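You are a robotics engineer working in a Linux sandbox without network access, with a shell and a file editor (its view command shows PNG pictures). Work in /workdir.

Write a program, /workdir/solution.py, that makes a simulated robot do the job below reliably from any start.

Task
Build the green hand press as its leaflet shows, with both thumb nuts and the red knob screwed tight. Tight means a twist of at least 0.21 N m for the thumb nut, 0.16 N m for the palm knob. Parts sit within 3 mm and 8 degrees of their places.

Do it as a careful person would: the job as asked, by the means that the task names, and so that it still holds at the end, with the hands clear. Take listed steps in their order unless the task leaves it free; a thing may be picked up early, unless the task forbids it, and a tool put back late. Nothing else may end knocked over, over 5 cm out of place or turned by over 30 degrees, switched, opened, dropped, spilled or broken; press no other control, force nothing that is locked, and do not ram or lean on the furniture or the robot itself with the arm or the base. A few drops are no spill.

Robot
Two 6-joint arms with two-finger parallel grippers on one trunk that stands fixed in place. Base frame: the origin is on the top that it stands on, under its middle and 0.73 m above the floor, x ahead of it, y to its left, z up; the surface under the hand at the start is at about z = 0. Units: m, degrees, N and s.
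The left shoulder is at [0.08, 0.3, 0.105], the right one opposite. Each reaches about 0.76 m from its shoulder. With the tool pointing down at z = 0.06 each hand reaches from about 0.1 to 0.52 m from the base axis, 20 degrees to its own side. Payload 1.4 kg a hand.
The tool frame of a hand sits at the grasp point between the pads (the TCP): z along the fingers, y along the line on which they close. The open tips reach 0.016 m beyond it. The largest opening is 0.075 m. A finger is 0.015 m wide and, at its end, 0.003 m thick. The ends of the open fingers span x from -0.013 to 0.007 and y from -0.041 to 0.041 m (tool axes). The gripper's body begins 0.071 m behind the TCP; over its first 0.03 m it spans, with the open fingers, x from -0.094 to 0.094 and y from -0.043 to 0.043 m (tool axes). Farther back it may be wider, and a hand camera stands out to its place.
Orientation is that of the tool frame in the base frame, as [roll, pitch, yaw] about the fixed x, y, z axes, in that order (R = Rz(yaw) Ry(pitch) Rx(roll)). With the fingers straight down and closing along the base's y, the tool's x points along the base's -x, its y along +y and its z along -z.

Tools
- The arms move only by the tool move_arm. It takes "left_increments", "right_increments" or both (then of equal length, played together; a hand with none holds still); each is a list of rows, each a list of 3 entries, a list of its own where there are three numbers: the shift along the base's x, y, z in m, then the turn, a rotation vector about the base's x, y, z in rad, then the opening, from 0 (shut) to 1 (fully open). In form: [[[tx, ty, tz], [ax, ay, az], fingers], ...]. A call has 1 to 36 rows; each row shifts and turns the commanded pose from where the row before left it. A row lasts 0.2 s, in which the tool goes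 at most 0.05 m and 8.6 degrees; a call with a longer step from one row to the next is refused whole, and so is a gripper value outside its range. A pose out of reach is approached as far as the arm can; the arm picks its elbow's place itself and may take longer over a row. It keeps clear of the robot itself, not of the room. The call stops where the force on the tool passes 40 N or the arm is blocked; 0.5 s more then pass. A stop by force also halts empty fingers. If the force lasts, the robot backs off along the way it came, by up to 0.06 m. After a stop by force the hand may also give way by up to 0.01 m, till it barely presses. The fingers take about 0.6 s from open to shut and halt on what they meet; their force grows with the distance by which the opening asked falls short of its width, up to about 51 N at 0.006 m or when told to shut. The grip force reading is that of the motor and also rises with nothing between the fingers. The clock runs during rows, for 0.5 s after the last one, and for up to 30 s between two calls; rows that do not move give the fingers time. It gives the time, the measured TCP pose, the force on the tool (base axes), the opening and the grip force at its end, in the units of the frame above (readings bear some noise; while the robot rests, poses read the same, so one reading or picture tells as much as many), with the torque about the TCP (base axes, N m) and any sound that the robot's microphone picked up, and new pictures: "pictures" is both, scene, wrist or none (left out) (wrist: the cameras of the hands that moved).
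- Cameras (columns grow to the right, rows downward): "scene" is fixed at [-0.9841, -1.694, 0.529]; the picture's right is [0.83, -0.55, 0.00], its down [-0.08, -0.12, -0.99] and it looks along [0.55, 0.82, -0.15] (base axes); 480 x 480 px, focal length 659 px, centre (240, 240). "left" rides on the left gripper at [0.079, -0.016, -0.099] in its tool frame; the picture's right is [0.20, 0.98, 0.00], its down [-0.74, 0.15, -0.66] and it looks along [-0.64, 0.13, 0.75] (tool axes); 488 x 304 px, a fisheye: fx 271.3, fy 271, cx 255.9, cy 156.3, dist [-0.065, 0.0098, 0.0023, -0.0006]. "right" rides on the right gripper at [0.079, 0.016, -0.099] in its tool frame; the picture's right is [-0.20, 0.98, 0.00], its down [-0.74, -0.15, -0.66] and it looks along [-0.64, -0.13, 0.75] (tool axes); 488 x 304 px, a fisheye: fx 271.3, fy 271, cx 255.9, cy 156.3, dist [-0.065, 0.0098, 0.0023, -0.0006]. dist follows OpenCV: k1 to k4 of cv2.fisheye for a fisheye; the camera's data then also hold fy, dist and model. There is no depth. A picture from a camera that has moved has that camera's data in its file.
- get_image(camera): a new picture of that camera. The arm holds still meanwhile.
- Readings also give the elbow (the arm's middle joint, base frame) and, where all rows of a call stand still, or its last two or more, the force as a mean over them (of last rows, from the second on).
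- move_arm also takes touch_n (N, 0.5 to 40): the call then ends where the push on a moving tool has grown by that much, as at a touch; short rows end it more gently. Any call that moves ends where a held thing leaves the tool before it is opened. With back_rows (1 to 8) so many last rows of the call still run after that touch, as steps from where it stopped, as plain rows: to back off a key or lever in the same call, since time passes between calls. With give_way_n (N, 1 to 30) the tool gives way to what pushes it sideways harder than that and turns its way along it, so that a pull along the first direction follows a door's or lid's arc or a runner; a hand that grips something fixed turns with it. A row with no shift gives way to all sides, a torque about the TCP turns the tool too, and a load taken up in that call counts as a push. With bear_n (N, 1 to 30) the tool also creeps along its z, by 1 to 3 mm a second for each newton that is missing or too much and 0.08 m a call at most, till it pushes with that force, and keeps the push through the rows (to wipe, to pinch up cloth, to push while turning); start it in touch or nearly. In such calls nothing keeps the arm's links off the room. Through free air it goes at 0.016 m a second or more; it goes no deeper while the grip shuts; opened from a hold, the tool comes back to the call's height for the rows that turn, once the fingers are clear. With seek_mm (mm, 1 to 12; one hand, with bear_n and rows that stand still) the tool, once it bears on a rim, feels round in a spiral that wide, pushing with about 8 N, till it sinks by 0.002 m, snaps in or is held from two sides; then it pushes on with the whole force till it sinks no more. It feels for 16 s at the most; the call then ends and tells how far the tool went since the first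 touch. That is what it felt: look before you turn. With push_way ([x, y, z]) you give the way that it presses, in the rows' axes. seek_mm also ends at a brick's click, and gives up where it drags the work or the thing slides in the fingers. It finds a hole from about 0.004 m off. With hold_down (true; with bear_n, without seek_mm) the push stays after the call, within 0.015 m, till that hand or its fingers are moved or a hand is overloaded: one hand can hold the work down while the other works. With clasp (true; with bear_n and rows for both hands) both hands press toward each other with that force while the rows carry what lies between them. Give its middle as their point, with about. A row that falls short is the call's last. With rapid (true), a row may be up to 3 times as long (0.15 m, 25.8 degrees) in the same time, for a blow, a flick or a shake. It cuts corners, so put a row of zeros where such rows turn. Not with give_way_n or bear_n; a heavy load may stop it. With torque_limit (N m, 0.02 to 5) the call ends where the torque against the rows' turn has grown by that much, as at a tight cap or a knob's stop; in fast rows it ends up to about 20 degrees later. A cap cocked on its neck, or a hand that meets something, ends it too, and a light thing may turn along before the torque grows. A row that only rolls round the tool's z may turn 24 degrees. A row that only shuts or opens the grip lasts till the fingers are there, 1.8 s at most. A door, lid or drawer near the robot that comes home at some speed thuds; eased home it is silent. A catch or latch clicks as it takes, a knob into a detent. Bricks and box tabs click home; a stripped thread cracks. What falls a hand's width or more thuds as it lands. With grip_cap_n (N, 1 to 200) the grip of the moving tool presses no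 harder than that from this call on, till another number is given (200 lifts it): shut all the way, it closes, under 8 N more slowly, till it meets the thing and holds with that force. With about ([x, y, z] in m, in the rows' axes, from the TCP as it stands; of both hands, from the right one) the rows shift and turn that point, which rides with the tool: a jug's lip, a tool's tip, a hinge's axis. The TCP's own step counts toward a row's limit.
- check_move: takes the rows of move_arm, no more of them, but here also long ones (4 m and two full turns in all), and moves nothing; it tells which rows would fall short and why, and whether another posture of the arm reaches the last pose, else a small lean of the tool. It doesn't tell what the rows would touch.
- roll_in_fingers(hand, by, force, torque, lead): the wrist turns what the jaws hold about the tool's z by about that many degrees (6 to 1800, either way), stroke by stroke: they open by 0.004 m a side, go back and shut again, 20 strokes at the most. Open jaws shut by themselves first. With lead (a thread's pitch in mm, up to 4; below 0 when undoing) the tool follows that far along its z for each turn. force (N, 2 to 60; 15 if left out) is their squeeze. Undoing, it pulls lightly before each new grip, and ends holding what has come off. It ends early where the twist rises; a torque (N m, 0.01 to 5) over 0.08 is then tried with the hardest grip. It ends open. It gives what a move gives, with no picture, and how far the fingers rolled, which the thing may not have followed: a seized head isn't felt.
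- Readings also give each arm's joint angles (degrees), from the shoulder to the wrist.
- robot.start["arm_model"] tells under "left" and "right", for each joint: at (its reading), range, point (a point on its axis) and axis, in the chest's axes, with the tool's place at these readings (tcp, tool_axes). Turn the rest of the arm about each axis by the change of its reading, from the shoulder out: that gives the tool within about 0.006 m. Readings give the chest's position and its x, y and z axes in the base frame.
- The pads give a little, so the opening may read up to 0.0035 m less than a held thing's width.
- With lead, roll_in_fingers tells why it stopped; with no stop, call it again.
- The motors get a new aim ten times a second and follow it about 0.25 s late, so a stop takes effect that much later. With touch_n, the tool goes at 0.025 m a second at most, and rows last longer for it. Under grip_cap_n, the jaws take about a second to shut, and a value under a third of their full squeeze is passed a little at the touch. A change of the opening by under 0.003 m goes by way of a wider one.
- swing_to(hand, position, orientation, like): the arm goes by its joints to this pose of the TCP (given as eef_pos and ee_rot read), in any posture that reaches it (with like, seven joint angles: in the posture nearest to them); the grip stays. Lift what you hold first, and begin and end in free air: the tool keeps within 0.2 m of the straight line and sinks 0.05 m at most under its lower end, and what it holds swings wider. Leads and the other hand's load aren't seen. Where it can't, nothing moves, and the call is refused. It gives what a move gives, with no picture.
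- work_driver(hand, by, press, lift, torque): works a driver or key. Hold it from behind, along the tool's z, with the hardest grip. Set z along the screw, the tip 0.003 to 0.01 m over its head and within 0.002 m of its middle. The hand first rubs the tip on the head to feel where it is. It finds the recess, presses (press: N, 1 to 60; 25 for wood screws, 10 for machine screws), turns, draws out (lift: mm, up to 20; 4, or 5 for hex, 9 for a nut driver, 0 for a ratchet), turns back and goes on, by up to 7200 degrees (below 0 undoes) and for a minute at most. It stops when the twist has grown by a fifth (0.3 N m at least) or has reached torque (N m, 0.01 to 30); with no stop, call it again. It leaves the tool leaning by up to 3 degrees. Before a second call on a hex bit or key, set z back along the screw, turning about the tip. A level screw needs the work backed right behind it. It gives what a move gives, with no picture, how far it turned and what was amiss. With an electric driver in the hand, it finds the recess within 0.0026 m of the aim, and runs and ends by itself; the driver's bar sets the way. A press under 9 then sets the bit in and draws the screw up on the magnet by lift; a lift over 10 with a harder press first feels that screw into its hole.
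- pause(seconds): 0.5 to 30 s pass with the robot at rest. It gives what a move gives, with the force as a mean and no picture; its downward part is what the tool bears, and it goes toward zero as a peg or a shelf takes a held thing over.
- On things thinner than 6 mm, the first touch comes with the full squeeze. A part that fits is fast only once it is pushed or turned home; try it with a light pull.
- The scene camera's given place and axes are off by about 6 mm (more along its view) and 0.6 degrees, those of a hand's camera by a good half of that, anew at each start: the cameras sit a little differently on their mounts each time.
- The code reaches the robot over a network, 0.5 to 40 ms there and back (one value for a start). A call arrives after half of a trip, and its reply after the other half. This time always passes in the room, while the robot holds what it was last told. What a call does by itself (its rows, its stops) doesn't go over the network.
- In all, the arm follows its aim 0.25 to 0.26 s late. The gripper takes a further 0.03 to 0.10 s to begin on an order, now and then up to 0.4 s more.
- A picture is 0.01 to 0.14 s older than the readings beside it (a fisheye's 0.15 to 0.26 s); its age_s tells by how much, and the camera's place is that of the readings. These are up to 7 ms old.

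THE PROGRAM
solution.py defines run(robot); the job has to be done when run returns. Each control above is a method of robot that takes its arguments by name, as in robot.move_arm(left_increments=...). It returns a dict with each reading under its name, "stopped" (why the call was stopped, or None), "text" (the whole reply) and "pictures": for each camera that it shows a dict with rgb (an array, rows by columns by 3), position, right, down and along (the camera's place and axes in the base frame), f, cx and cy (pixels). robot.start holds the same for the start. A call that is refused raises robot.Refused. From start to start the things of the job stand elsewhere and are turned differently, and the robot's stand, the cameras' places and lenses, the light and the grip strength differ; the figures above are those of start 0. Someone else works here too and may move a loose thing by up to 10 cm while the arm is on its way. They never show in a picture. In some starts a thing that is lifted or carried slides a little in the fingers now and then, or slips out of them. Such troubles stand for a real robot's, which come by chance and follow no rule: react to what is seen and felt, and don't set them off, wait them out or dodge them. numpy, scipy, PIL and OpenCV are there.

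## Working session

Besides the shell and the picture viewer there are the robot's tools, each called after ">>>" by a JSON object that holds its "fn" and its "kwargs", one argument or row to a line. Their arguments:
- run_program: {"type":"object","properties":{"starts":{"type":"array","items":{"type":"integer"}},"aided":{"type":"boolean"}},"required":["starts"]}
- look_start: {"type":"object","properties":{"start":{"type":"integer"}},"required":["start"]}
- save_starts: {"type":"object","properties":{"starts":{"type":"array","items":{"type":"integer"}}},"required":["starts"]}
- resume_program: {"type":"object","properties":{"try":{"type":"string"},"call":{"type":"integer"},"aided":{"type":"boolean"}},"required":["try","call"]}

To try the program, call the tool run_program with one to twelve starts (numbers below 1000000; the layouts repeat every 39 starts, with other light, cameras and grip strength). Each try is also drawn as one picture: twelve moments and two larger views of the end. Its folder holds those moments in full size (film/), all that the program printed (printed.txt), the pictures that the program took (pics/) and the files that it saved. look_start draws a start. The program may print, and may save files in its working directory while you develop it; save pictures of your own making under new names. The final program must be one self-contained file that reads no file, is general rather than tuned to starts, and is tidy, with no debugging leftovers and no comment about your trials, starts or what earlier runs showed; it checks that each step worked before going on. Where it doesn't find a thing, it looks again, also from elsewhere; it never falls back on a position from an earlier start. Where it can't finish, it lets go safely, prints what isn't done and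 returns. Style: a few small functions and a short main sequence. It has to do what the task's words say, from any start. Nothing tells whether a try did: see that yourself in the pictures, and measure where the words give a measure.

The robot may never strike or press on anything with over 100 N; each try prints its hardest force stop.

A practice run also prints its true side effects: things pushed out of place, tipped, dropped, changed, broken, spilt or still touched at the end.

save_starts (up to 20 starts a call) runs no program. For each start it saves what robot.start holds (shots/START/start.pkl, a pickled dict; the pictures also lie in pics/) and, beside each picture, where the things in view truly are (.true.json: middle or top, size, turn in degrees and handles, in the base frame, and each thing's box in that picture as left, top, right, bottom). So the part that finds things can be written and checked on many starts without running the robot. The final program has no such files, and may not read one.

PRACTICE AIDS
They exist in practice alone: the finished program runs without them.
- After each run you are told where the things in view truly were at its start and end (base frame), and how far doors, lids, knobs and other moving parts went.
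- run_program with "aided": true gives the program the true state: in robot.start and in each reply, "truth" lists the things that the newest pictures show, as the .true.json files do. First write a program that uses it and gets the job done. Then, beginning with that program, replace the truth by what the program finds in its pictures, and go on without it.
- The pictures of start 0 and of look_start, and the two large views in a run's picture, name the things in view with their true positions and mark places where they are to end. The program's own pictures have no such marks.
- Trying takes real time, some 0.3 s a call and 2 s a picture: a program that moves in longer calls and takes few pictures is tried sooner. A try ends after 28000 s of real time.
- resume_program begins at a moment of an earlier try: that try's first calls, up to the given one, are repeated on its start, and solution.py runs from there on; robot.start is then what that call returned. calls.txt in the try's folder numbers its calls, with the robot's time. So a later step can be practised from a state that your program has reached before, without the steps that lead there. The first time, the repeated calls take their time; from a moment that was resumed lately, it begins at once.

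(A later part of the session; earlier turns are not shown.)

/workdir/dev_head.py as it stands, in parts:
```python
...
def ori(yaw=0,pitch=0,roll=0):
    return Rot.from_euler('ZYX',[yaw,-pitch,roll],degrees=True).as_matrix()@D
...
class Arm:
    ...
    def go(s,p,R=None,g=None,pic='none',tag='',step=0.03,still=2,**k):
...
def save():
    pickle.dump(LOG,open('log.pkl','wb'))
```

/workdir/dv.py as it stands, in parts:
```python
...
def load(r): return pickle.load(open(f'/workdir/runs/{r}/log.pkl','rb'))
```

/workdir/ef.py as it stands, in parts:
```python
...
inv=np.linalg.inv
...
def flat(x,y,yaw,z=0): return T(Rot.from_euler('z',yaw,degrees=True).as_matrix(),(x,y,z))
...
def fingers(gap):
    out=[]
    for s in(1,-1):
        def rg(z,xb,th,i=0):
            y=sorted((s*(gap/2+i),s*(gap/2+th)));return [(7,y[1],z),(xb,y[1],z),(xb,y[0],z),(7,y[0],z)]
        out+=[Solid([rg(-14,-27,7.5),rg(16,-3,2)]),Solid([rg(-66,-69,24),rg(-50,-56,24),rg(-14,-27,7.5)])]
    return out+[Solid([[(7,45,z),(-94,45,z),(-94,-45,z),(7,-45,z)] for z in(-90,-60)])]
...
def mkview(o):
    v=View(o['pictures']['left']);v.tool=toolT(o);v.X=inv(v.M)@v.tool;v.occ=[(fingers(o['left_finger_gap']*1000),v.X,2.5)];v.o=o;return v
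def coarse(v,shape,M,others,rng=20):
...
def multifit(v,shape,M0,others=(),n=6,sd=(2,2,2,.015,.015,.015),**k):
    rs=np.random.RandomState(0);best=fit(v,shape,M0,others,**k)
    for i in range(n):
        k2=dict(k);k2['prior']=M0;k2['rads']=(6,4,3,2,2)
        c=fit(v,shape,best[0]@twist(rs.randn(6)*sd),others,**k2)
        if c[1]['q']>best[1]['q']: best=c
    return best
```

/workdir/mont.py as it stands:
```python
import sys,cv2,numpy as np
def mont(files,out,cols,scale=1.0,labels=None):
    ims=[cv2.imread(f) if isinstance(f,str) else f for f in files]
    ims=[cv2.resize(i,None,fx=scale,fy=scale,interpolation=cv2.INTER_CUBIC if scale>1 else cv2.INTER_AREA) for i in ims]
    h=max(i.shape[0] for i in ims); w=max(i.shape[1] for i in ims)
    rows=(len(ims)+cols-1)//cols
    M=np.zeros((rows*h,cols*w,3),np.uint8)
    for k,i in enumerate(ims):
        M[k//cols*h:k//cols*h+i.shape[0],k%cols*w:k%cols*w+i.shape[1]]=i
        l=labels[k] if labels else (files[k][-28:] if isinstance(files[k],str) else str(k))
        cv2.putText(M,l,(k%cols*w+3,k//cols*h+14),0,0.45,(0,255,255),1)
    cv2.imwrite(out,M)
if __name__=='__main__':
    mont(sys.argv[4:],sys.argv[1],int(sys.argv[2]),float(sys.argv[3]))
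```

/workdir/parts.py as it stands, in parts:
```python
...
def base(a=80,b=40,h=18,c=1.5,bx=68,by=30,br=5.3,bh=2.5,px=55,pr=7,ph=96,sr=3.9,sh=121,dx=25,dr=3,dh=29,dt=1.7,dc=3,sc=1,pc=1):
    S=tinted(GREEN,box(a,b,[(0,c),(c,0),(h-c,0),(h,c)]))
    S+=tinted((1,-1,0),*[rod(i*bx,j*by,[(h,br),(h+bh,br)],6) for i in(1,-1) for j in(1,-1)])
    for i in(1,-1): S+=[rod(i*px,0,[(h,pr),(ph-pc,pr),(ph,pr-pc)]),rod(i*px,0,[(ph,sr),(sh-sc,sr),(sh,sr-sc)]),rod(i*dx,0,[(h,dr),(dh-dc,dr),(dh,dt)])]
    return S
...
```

View /workdir/tmp/m1.png

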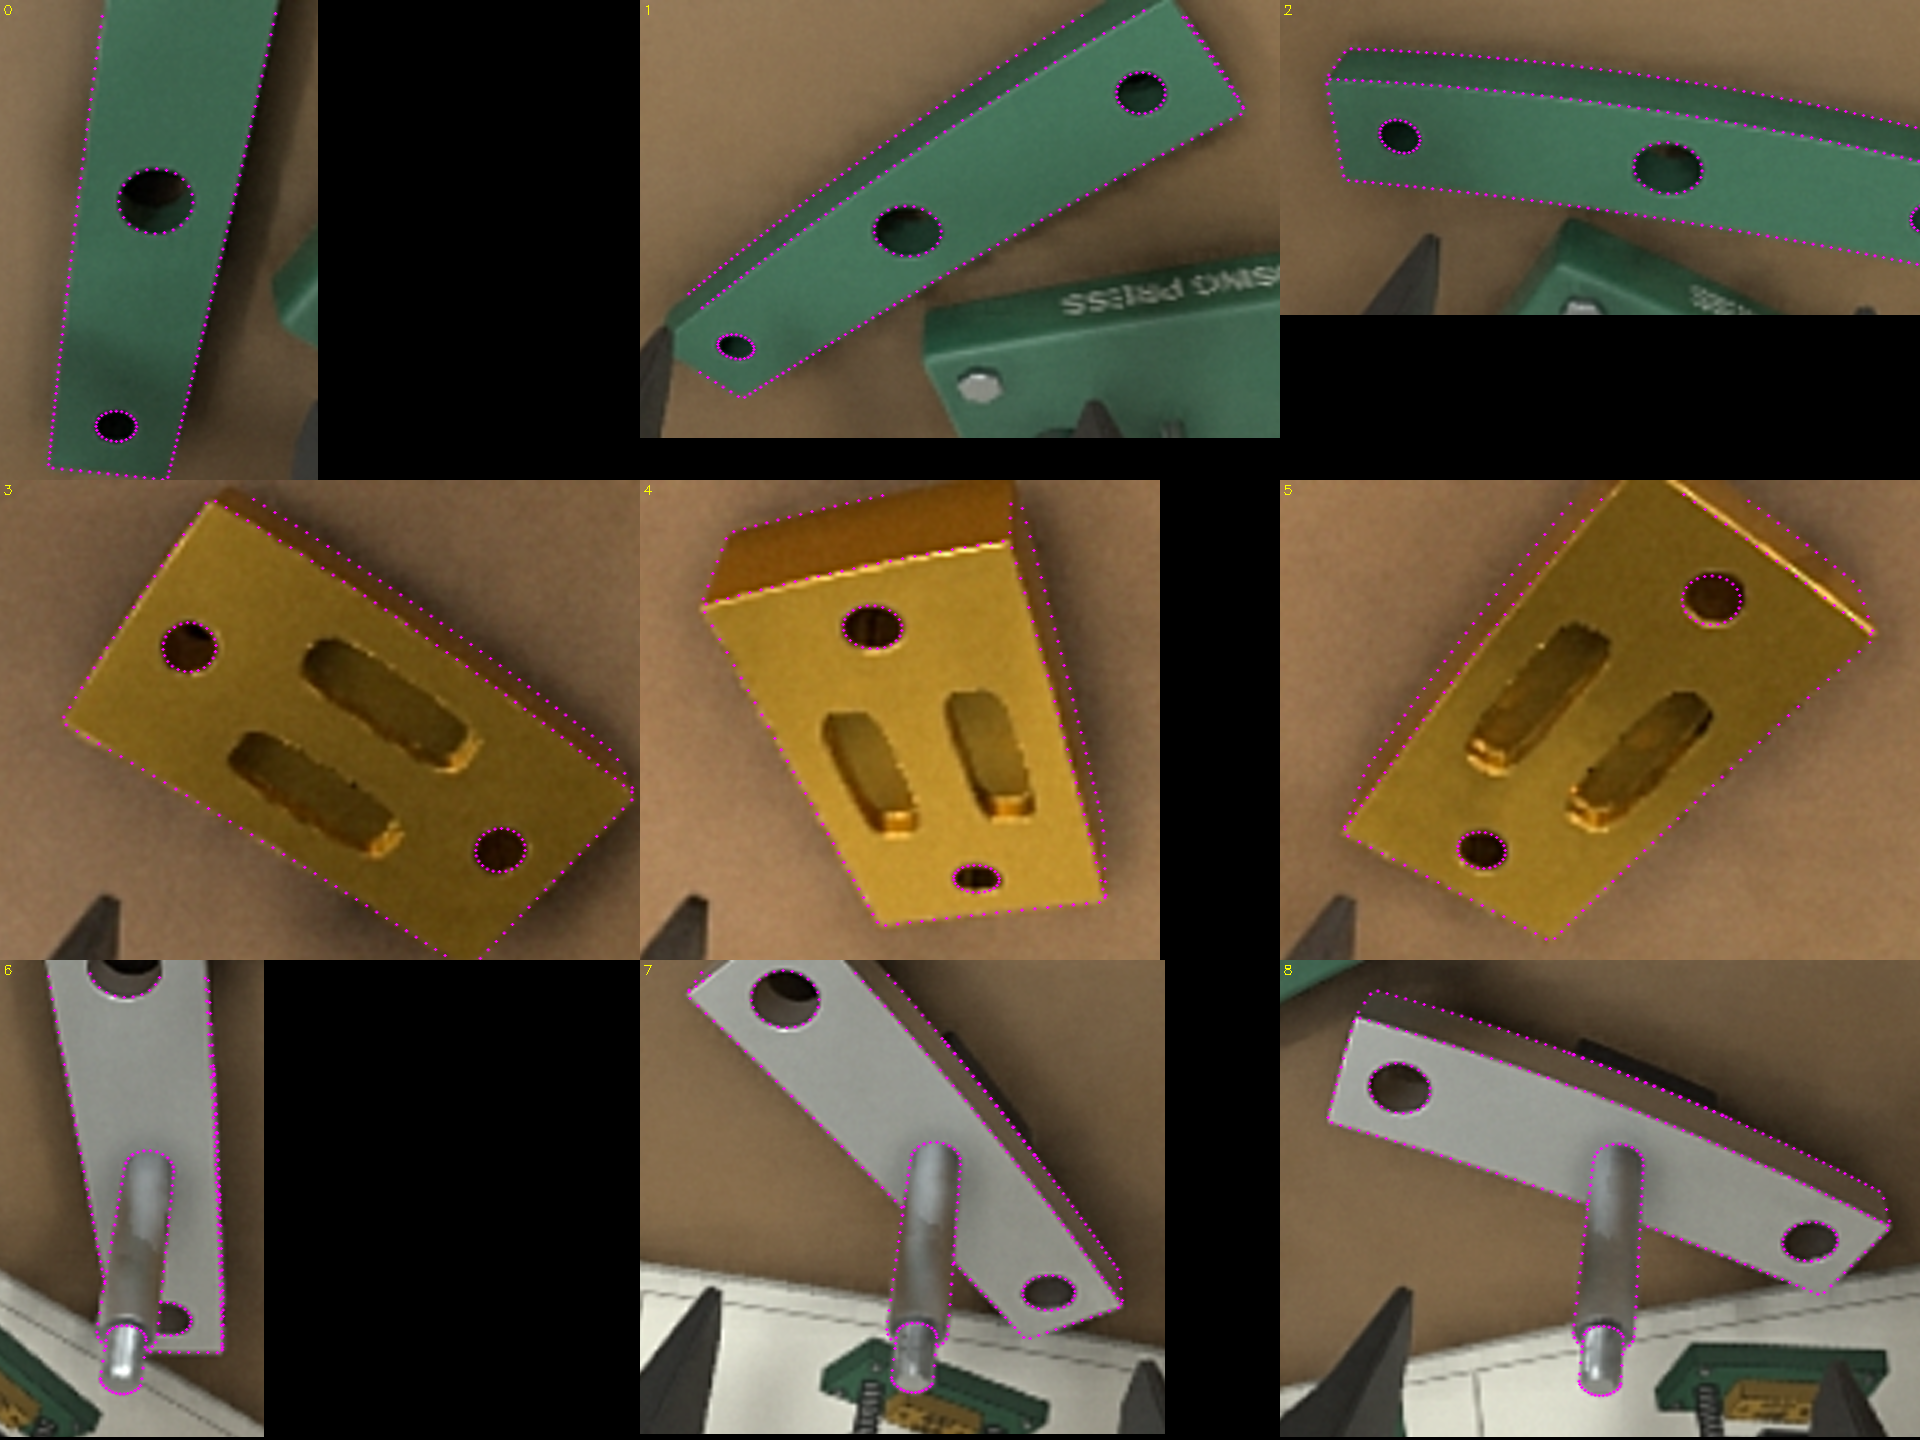

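View /workdir/tmp/m2.png

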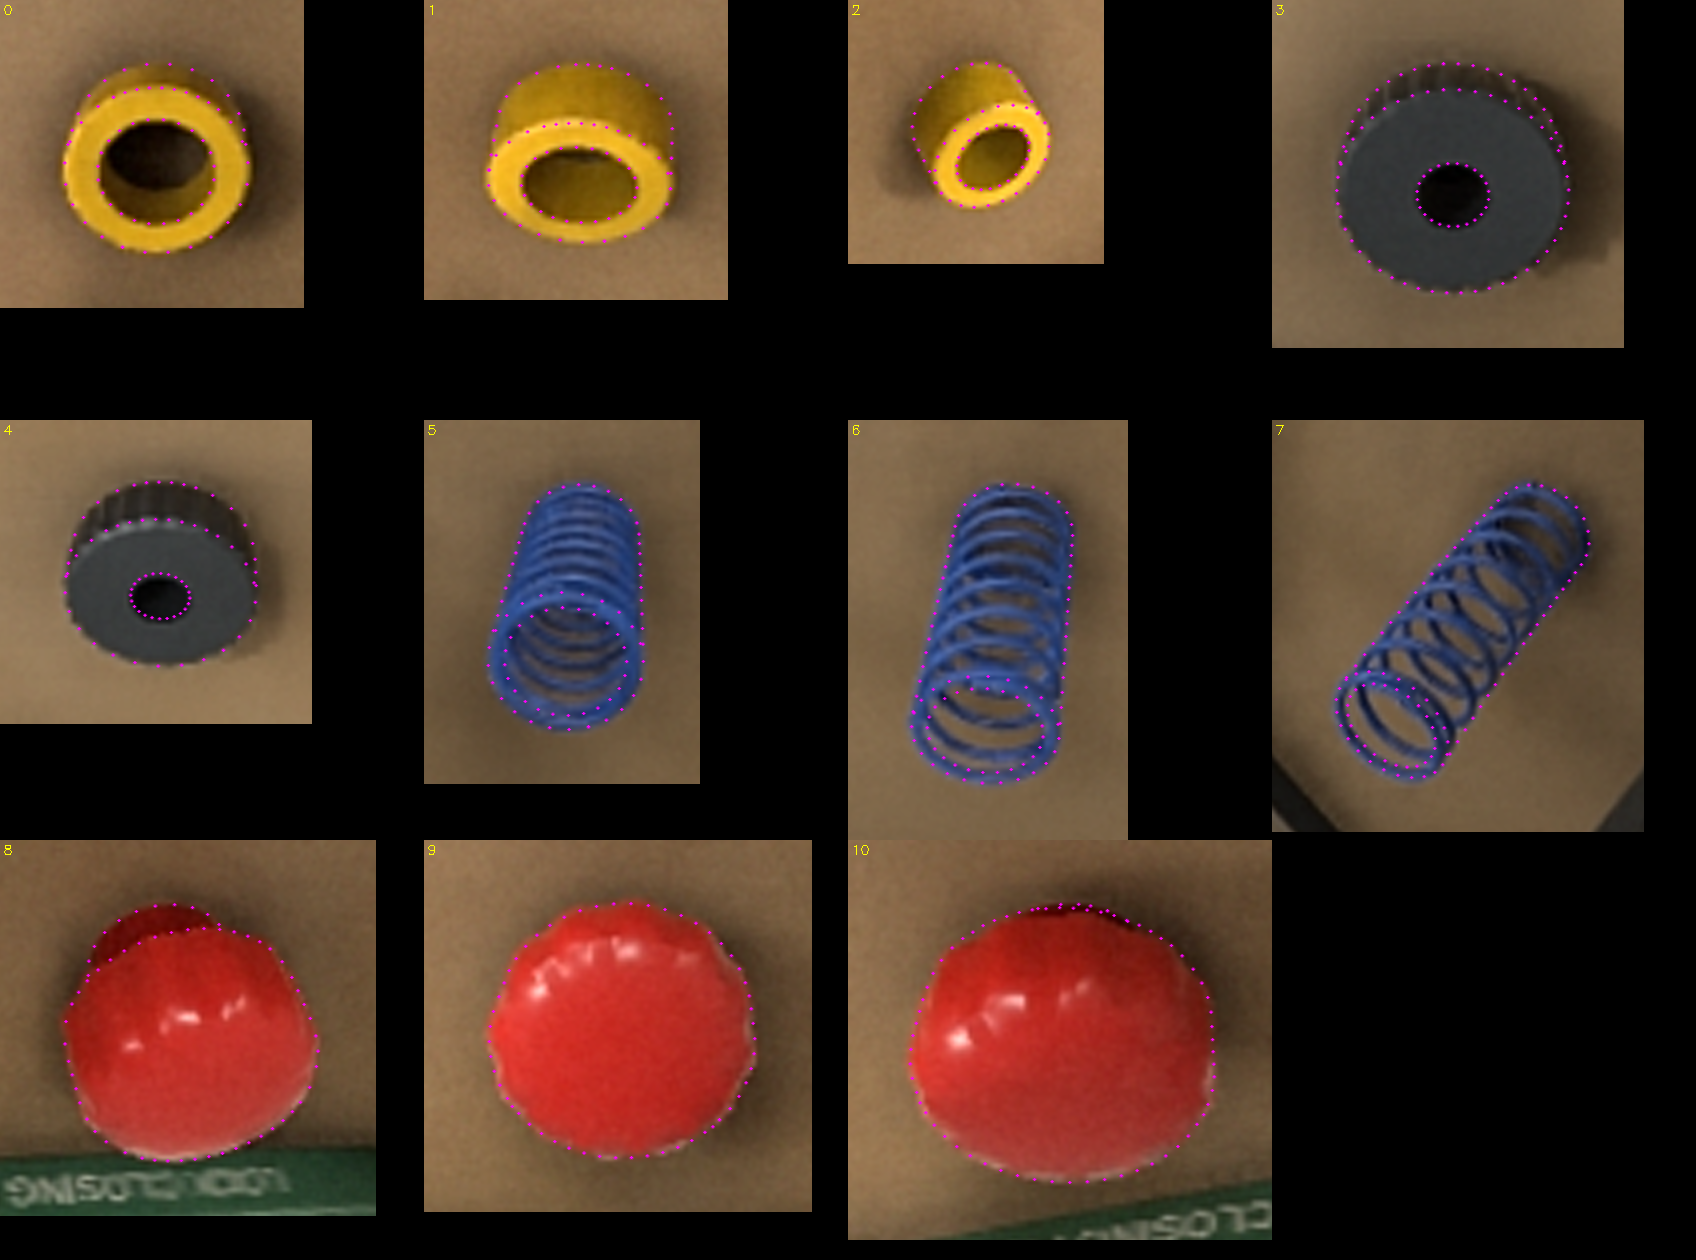

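```bash
cd /workdir
cat dev_head.py > solution.py; cat >> solution.py <<'E'
import cv2
CAM=np.array([0.079,-0.016,-0.099]);AL=np.array([-0.64,0.13,0.75]);DN=np.array([-0.74,0.15,-0.66])
def run(robot):
    L=Arm(robot,'left')
    L.go([0.35,0.3,0.15],ori(0,5))
    rs=np.random.RandomState(1)
    for x,y,z,yaw,pitch,roll in [(.33,.2,.15,0,0,0),(.33,.2,.15,-20,0,0),(.35,.2,.15,-50,0,0),(.35,.2,.15,-90,0,0),(.35,.2,.15,-120,0,0),(.35,.2,.15,-90,0,0),(.35,.2,.15,-50,0,0),(.33,.2,.15,-20,0,0),(.33,.2,.15,0,0,0),(.34,.2,.15,30,0,0),(.35,.2,.15,60,0,0),(.35,.2,.15,85,0,0),(.34,.2,.15,30,0,0),(.33,.2,.15,0,0,0),
        (.33,.25,.15,0,0,0),(.33,.2,.15,0,0,0),(.33,.14,.15,0,0,0),(.33,.2,.15,0,0,0),(.28,.2,.15,0,0,0),(.33,.2,.15,0,0,0),(.33,.2,.16,0,0,8),(.33,.2,.16,0,0,-8),(.33,.2,.15,0,0,0),(.35,.2,.17,0,20,0),(.35,.22,.16,-90,25,0),(.35,.16,.16,-90,25,0),(.40,.16,.16,-90,15,0),(.35,.2,.2,-40,25,0),(.25,.28,.15,-20,10,0),(.25,.1,.15,30,10,0),(.26,.1,.09,30,10,0),(.27,.2,.10,0,20,0),(.27,.2,.15,0,0,0)]:
        L.go([x,y,z],ori(yaw,pitch,roll),pic='wrist',tag='base',g=1)
    p=np.array([.33,.2,.15]);L.go(p,ori(0,0))
    for ax in range(3):
        for d in [1,2,3,4,5,4,3,2,1,0,-1,-2,-3,0]:
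            L.go(p+np.eye(3)[ax]*d*0.001,tag='step')
    save()
E
```

```text
(no output)
```

>>> {"fn": "run_program", "kwargs": {
  "starts": [0,39,78]
}}

```text
start 0: the program ran to its end; ended at 108 s after 77 calls; force stops 0; side effects: none; picture: runs/007_start0/film.png
truly, at the start (base frame, m): brass die middle [0.153, 0.435, 0.008], turned 164.0 degrees; press ram middle [0.458, 0.271, 0.045], turned -135.0 degrees; press bridge middle [0.276, 0.117, 0.006], turned 113.0 degrees; return spring middle [0.346, 0.337, 0.025], turned -163.0 degrees; stop collar middle [0.358, 0.431, 0.006], turned -30.0 degrees; return spring middle [0.234, 0.295, 0.025], turned -34.0 degrees; stop collar middle [0.169, 0.057, 0.006], turned -99.0 degrees; thumb nut middle [0.4, -0.001, 0.007], turned 97.0 degrees; thumb nut middle [0.182, 0.202, 0.007], turned 47.0 degrees; palm knob middle [0.334, -0.071, 0.015], turned 162.0 degrees; separator drum middle [0.455, -0.254, 0.031], turned -86.0 degrees; orange rotor middle [0.273, -0.262, 0.013], turned -70.0 degrees; rotor nut middle [0.243, -0.357, 0.007], turned 90.0 degrees; catch cup middle [0.468, -0.482, 0.028], turned 90.0 degrees; hand press leaflet middle [0.632, 0.188, 0.133], turned -90.0 degrees; gate rest middle [0.238, -0.452, 0.007], turned 0.0 degrees
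truly, at the end (base frame, m): brass die middle [0.153, 0.435, 0.008], turned 164.0 degrees; press ram middle [0.458, 0.271, 0.045], turned -135.0 degrees; press bridge middle [0.276, 0.117, 0.006], turned 113.0 degrees; return spring middle [0.346, 0.337, 0.025], turned -163.0 degrees; stop collar middle [0.358, 0.431, 0.006], turned -30.0 degrees; return spring middle [0.234, 0.295, 0.025], turned -34.0 degrees; stop collar middle [0.169, 0.057, 0.006], turned -99.0 degrees; thumb nut middle [0.4, -0.001, 0.007], turned 97.0 degrees; thumb nut middle [0.182, 0.202, 0.007], turned 47.0 degrees; palm knob middle [0.334, -0.071, 0.015], turned 162.0 degrees; separator drum middle [0.455, -0.254, 0.031], turned -86.0 degrees; orange rotor middle [0.273, -0.262, 0.013], turned -70.0 degrees; rotor nut middle [0.243, -0.357, 0.007], turned 90.0 degrees; catch cup middle [0.468, -0.482, 0.028], turned 90.0 degrees; gate rest middle [0.238, -0.452, 0.007], turned 0.0 degrees; spring separator leaflet middle [0.632, -0.422, 0.133], turned -90.0 degrees

start 39: the program ran to its end; ended at 109 s after 77 calls; force stops 0; side effects: none; picture: runs/007_start39/film.png
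truly, at the start (base frame, m): press ram middle [0.458, 0.271, 0.045], turned -135.0 degrees; press bridge middle [0.276, 0.117, 0.006], turned 113.0 degrees; return spring middle [0.346, 0.337, 0.025], turned -163.0 degrees; stop collar middle [0.358, 0.431, 0.006], turned -30.0 degrees; return spring middle [0.234, 0.295, 0.025], turned -34.0 degrees; stop collar middle [0.169, 0.057, 0.006], turned -99.0 degrees; thumb nut middle [0.4, -0.001, 0.007], turned 97.0 degrees; thumb nut middle [0.182, 0.202, 0.007], turned 47.0 degrees; palm knob middle [0.334, -0.071, 0.015], turned 162.0 degrees; separator drum middle [0.455, -0.254, 0.031], turned -86.0 degrees; orange rotor middle [0.273, -0.262, 0.013], turned -70.0 degrees; rotor nut middle [0.243, -0.357, 0.007], turned 90.0 degrees; catch cup middle [0.468, -0.482, 0.028], turned 90.0 degrees; hand press leaflet middle [0.632, 0.188, 0.133], turned -90.0 degrees; gate rest middle [0.238, -0.452, 0.007], turned 0.0 degrees; spring separator leaflet middle [0.632, -0.422, 0.133], turned -90.0 degrees
truly, at the end (base frame, m): brass die middle [0.153, 0.435, 0.008], turned 164.0 degrees; press ram middle [0.458, 0.271, 0.045], turned -135.0 degrees; press bridge middle [0.276, 0.117, 0.006], turned 113.0 degrees; return spring middle [0.346, 0.337, 0.025], turned -163.0 degrees; stop collar middle [0.358, 0.431, 0.006], turned -30.0 degrees; return spring middle [0.234, 0.295, 0.025], turned -34.0 degrees; stop collar middle [0.169, 0.057, 0.006], turned -99.0 degrees; thumb nut middle [0.4, -0.001, 0.007], turned 97.0 degrees; thumb nut middle [0.182, 0.202, 0.007], turned 47.0 degrees; palm knob middle [0.334, -0.071, 0.015], turned 162.0 degrees; separator drum middle [0.455, -0.254, 0.031], turned -86.0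 degrees; orange rotor middle [0.273, -0.262, 0.013], turned -70.0 degrees; rotor nut middle [0.243, -0.357, 0.007], turned 90.0 degrees; catch cup middle [0.468, -0.482, 0.028], turned 90.0 degrees; gate rest middle [0.238, -0.452, 0.007], turned 0.0 degrees; spring separator leaflet middle [0.632, -0.422, 0.133], turned -90.0 degrees

start 78: the program ran to its end; ended at 109 s after 77 calls; force stops 0; side effects: none; picture: runs/007_start78/film.png
truly, at the start (base frame, m): brass die middle [0.153, 0.435, 0.008], turned 164.0 degrees; press ram middle [0.458, 0.271, 0.045], turned -135.0 degrees; press bridge middle [0.276, 0.117, 0.006], turned 113.0 degrees; return spring middle [0.346, 0.337, 0.025], turned -163.0 degrees; stop collar middle [0.358, 0.431, 0.006], turned -30.0 degrees; return spring middle [0.234, 0.295, 0.025], turned -34.0 degrees; stop collar middle [0.169, 0.057, 0.006], turned -99.0 degrees; thumb nut middle [0.4, -0.001, 0.007], turned 97.0 degrees; thumb nut middle [0.182, 0.202, 0.007], turned 47.0 degrees; palm knob middle [0.334, -0.071, 0.015], turned 162.0 degrees; separator drum middle [0.455, -0.254, 0.031], turned -86.0 degrees; orange rotor middle [0.273, -0.262, 0.013], turned -70.0 degrees; rotor nut middle [0.243, -0.357, 0.007], turned 90.0 degrees; catch cup middle [0.468, -0.482, 0.028], turned 90.0 degrees; hand press leaflet middle [0.632, 0.188, 0.133], turned -90.0 degrees; gate rest middle [0.238, -0.452, 0.007], turned 0.0 degrees
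truly, at the end (base frame, m): brass die middle [0.153, 0.435, 0.008], turned 164.0 degrees; press ram middle [0.458, 0.271, 0.045], turned -135.0 degrees; press bridge middle [0.276, 0.117, 0.006], turned 113.0 degrees; return spring middle [0.346, 0.337, 0.025], turned -163.0 degrees; stop collar middle [0.358, 0.431, 0.006], turned -30.0 degrees; return spring middle [0.234, 0.295, 0.025], turned -34.0 degrees; stop collar middle [0.169, 0.057, 0.006], turned -99.0 degrees; thumb nut middle [0.4, -0.001, 0.007], turned 97.0 degrees; thumb nut middle [0.182, 0.202, 0.007], turned 47.0 degrees; palm knob middle [0.334, -0.071, 0.015], turned 162.0 degrees; separator drum middle [0.455, -0.254, 0.031], turned -86.0 degrees; orange rotor middle [0.273, -0.262, 0.013], turned -70.0 degrees; rotor nut middle [0.243, -0.357, 0.007], turned 90.0 degrees; catch cup middle [0.468, -0.482, 0.028], turned 90.0 degrees; gate rest middle [0.238, -0.452, 0.007], turned 0.0 degrees; spring separator leaflet middle [0.632, -0.422, 0.133], turned -90.0 degrees
```

```bash
cd /workdir; sed -i 's/^def base(.*/def base(a=79.6,b=39.5,h=18.4,c=1.7,bx=68,by=30.1,br=5.3,bh=2.45,px=55,pr=7,ph=96,sr=3.85,sh=121,dx=25,dr=3,dh=29,dt=1.8,dc=6,sc=1.4,pc=1.4):/' parts.py
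cat > cal1.py <<'E'
from parts import *
import sys
sh=base()
for r in sys.argv[1:]:
    L=load(r);out=[];B=flat(350,192,90);corr=np.eye(4);ims=[]
    for e in L:
        if e['tag']!='base': continue
        v=mkview(e['o']);M0=inv(v.M)@B
        M=coarse(v,sh,M0,v.occ,rng=20 if not out else 10);M,i=multifit(v,sh,M,v.occ,n=8 if not out else 3)
        if not out: B=v.M@M
        out.append(dict(M=M,H=i['H'],q=i['q'],cam=v.M,tool=v.tool,j=np.array(e['o']['left_joint angles']),cmd=(e['p'],e['R'])))
    print(r,[round(float(o['q']),2) for o in out])
    pickle.dump((L[0]['o']['arm_model'],out),open(f'tmp/cal_{r}.pkl','wb'))
E
export OMP_NUM_THREADS=1; time (python3 cal1.py 007_start0 007_start78 & python3 cal1.py 007_start39; wait)
python3 - <<'E'
from dv import *
L=load('007_start0')
for e in L:
    if e['tag']=='step': print(((e['p']-[.33,.2,.15])*1000).round(0),((np.array(e['o']['left_eef_pos'])-[.33,.2,.15])*1000).round(1),e['o']['left_ee_rot'],e['o']['left_mean force'])
E
```

```text
007_start39 [0.71, 0.71, 0.73, 0.77, 0.78, 0.82, 0.74, 0.74, 0.7, 0.71, 0.8, 0.76, 0.7, 0.73, 0.71, 0.7, 0.69, 0.72, 0.72, 0.69, 0.69, 0.72, 0.71, 0.7, 0.75, 0.71, 0.82, 0.7, 0.75, 0.6, 0.67, 0.75, 0.7]
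007_start0 [0.74, 0.75, 0.82, 0.83, 0.8, 0.84, 0.79, 0.75, 0.7, 0.7, 0.77, 0.79, 0.75, 0.74, 0.71, 0.71, 0.68, 0.75, 0.7, 0.75, 0.68, 0.72, 0.73, 0.79, 0.84, 0.84, 0.82, 0.61, 0.72, 0.75, 0.73, 0.78, 0.79]
007_start78 [0.77, 0.77, 0.78, 0.84, 0.82, 0.8, 0.81, 0.76, 0.74, 0.71, 0.77, 0.86, 0.72, 0.74, 0.78, 0.74, 0.71, 0.74, 0.75, 0.73, 0.73, 0.75, 0.75, 0.78, 0.75, 0.78, 0.85, 0.66, 0.77, 0.71, 0.71, 0.78, 0.77]
[1. 0. 0.] [ 2.4  0.5 -1. ] [179.6, 0.4, -179.4] [-1.68, 0.3, -0.83]
[2. 0. 0.] [4.3 0.2 0.3] [179.6, 0.5, -179.4] [-1.47, -0.11, -0.7]
[3. 0. 0.] [4.3 0.2 0.3] [179.6, 0.5, -179.4] [-0.87, 0.0, 0.01]
[4. 0. 0.] [5.5 0.8 0. ] [179.6, 0.5, -179.4] [-1.58, 0.03, -1.0]
[5. 0. 0.] [ 5.9  0.6 -0.2] [179.6, 0.4, -179.5] [-1.2, -0.09, -0.9]
[4. 0. 0.] [ 5.9  0.7 -0.1] [179.6, 0.4, -179.4] [-0.24, -0.15, -0.26]
[3. 0. 0.] [5.3 0.5 0.1] [179.6, 0.4, -179.5] [0.71, -0.15, 0.12]
[2. 0. 0.] [ 4.3  0.2 -0.7] [179.6, 0.2, -179.5] [1.14, -0.49, 0.38]
[1. 0. 0.] [ 2.9  0.4 -0.3] [179.6, 0.2, -179.6] [1.46, -0.44, 0.23]
[0. 0. 0.] [ 1.7  0.8 -0.3] [179.6, 0.1, -179.6] [1.67, -0.47, 0.6]
[-1.  0.  0.] [0.2 1.1 0. ] [179.5, 0.1, -179.6] [1.33, -0.24, 0.59]
[-2.  0.  0.] [-0.2  0.9  0.2] [179.6, 0.1, -179.7] [1.54, -0.53, 0.35]
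[-3.  0.  0.] [-0.7  1.1  0.2] [179.6, 0.2, -179.7] [1.58, -0.55, 0.38]
[0. 0. 0.] [0.4 1.  0.6] [179.6, 0.3, -179.7] [-0.78, 0.31, -0.79]
[0. 1. 0.] [0.8 1.6 0.7] [179.6, 0.3, -179.5] [-1.09, 0.08, -0.49]
[0. 2. 0.] [1.  2.3 0.6] [179.6, 0.3, -179.4] [-1.01, 0.43, -0.63]
[0. 3. 0.] [1.2 3.5 0.6] [179.6, 0.3, -179.4] [0.04, -0.27, 0.04]
[0. 4. 0.] [1.  3.6 0.5] [179.6, 0.3, -179.4] [0.56, -0.39, 0.46]
[0. 5. 0.] [ 0.4  4.9 -0.1] [179.5, 0.1, -179.4] [1.25, -0.56, 0.75]
[0. 4. 0.] [0.2 4.1 0. ] [179.5, 0.1, -179.6] [0.58, -0.38, 0.04]
[0. 3. 0.] [0.2 4.1 0. ] [179.6, 0.1, -179.6] [0.47, -0.2, 0.32]
[0. 2. 0.] [0.7 3.4 0.3] [179.6, 0.2, -179.7] [-0.61, 0.57, -0.64]
[0. 1. 0.] [0.7 3.  0.3] [179.6, 0.2, -179.8] [-0.87, 0.64, -0.52]
[0. 0. 0.] [0.  1.9 0.4] [179.6, 0.2, 180.0] [0.01, 0.62, -0.01]
[ 0. -1.  0.] [0.8 0.9 0.4] [179.6, 0.2, 179.9] [-0.85, 0.63, -0.7]
[ 0. -2.  0.] [ 0.1 -0.3  0.3] [179.6, 0.2, 179.7] [-0.89, 0.3, -0.48]
[ 0. -3.  0.] [ 0.1 -1.4  0.4] [179.6, 0.2, 179.7] [-1.1, 0.64, -0.67]
[0. 0. 0.] [0.5 0.4 0.5] [179.6, 0.2, 180.0] [0.27, -0.48, 0.14]
[0. 0. 1.] [0.7 0.3 0.8] [179.6, 0.3, 180.0] [-0.8, -0.16, -0.44]
[0. 0. 2.] [ 1.2 -0.3  2.5] [179.7, 0.5, -180.0] [-0.9, 0.23, -0.5]
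[0. 0. 3.] [0.9 0.1 2.9] [179.7, 0.4, -180.0] [-1.09, 0.33, -1.0]
[0. 0. 4.] [1.4 0.2 3.8] [179.7, 0.4, -180.0] [-1.37, 0.21, -0.62]
[0. 0. 5.] [1.3 0.2 5.3] [179.7, 0.4, -179.9] [-1.36, 0.01, -0.87]
[0. 0. 4.] [0.8 0.5 4.8] [179.7, 0.3, -179.9] [0.14, -0.35, 0.81]
[0. 0. 3.] [0.7 0.4 4.6] [179.6, 0.3, -179.9] [0.02, -0.12, 0.38]
[0. 0. 2.] [-0.4  0.8  3.4] [179.6, 0.0, -179.9] [0.26, -0.19, 0.15]
[0. 0. 1.] [-0.8  0.9  1.6] [179.5, -0.1, 180.0] [0.61, -0.28, 0.63]
[0. 0. 0.] [-1.1  0.5  0.9] [179.5, -0.2, 180.0] [0.83, -0.31, 0.4]
[ 0.  0. -1.] [-1.1  0.7 -0.2] [179.5, -0.2, 180.0] [0.86, -0.67, 0.46]
[ 0.  0. -2.] [-1.5  0.7 -1.3] [179.5, -0.3, 180.0] [0.73, -0.01, 0.5]
[ 0.  0. -3.] [-0.3  0.8 -1.9] [179.5, -0.1, -179.9] [0.38, -0.49, 0.27]
[0. 0. 0.] [ 0.3  0.5 -0.9] [179.6, 0.1, 180.0] [-0.52, -0.15, -0.87]
real	0m18.446s
user	0m26.965s
sys	0m0.595s
```

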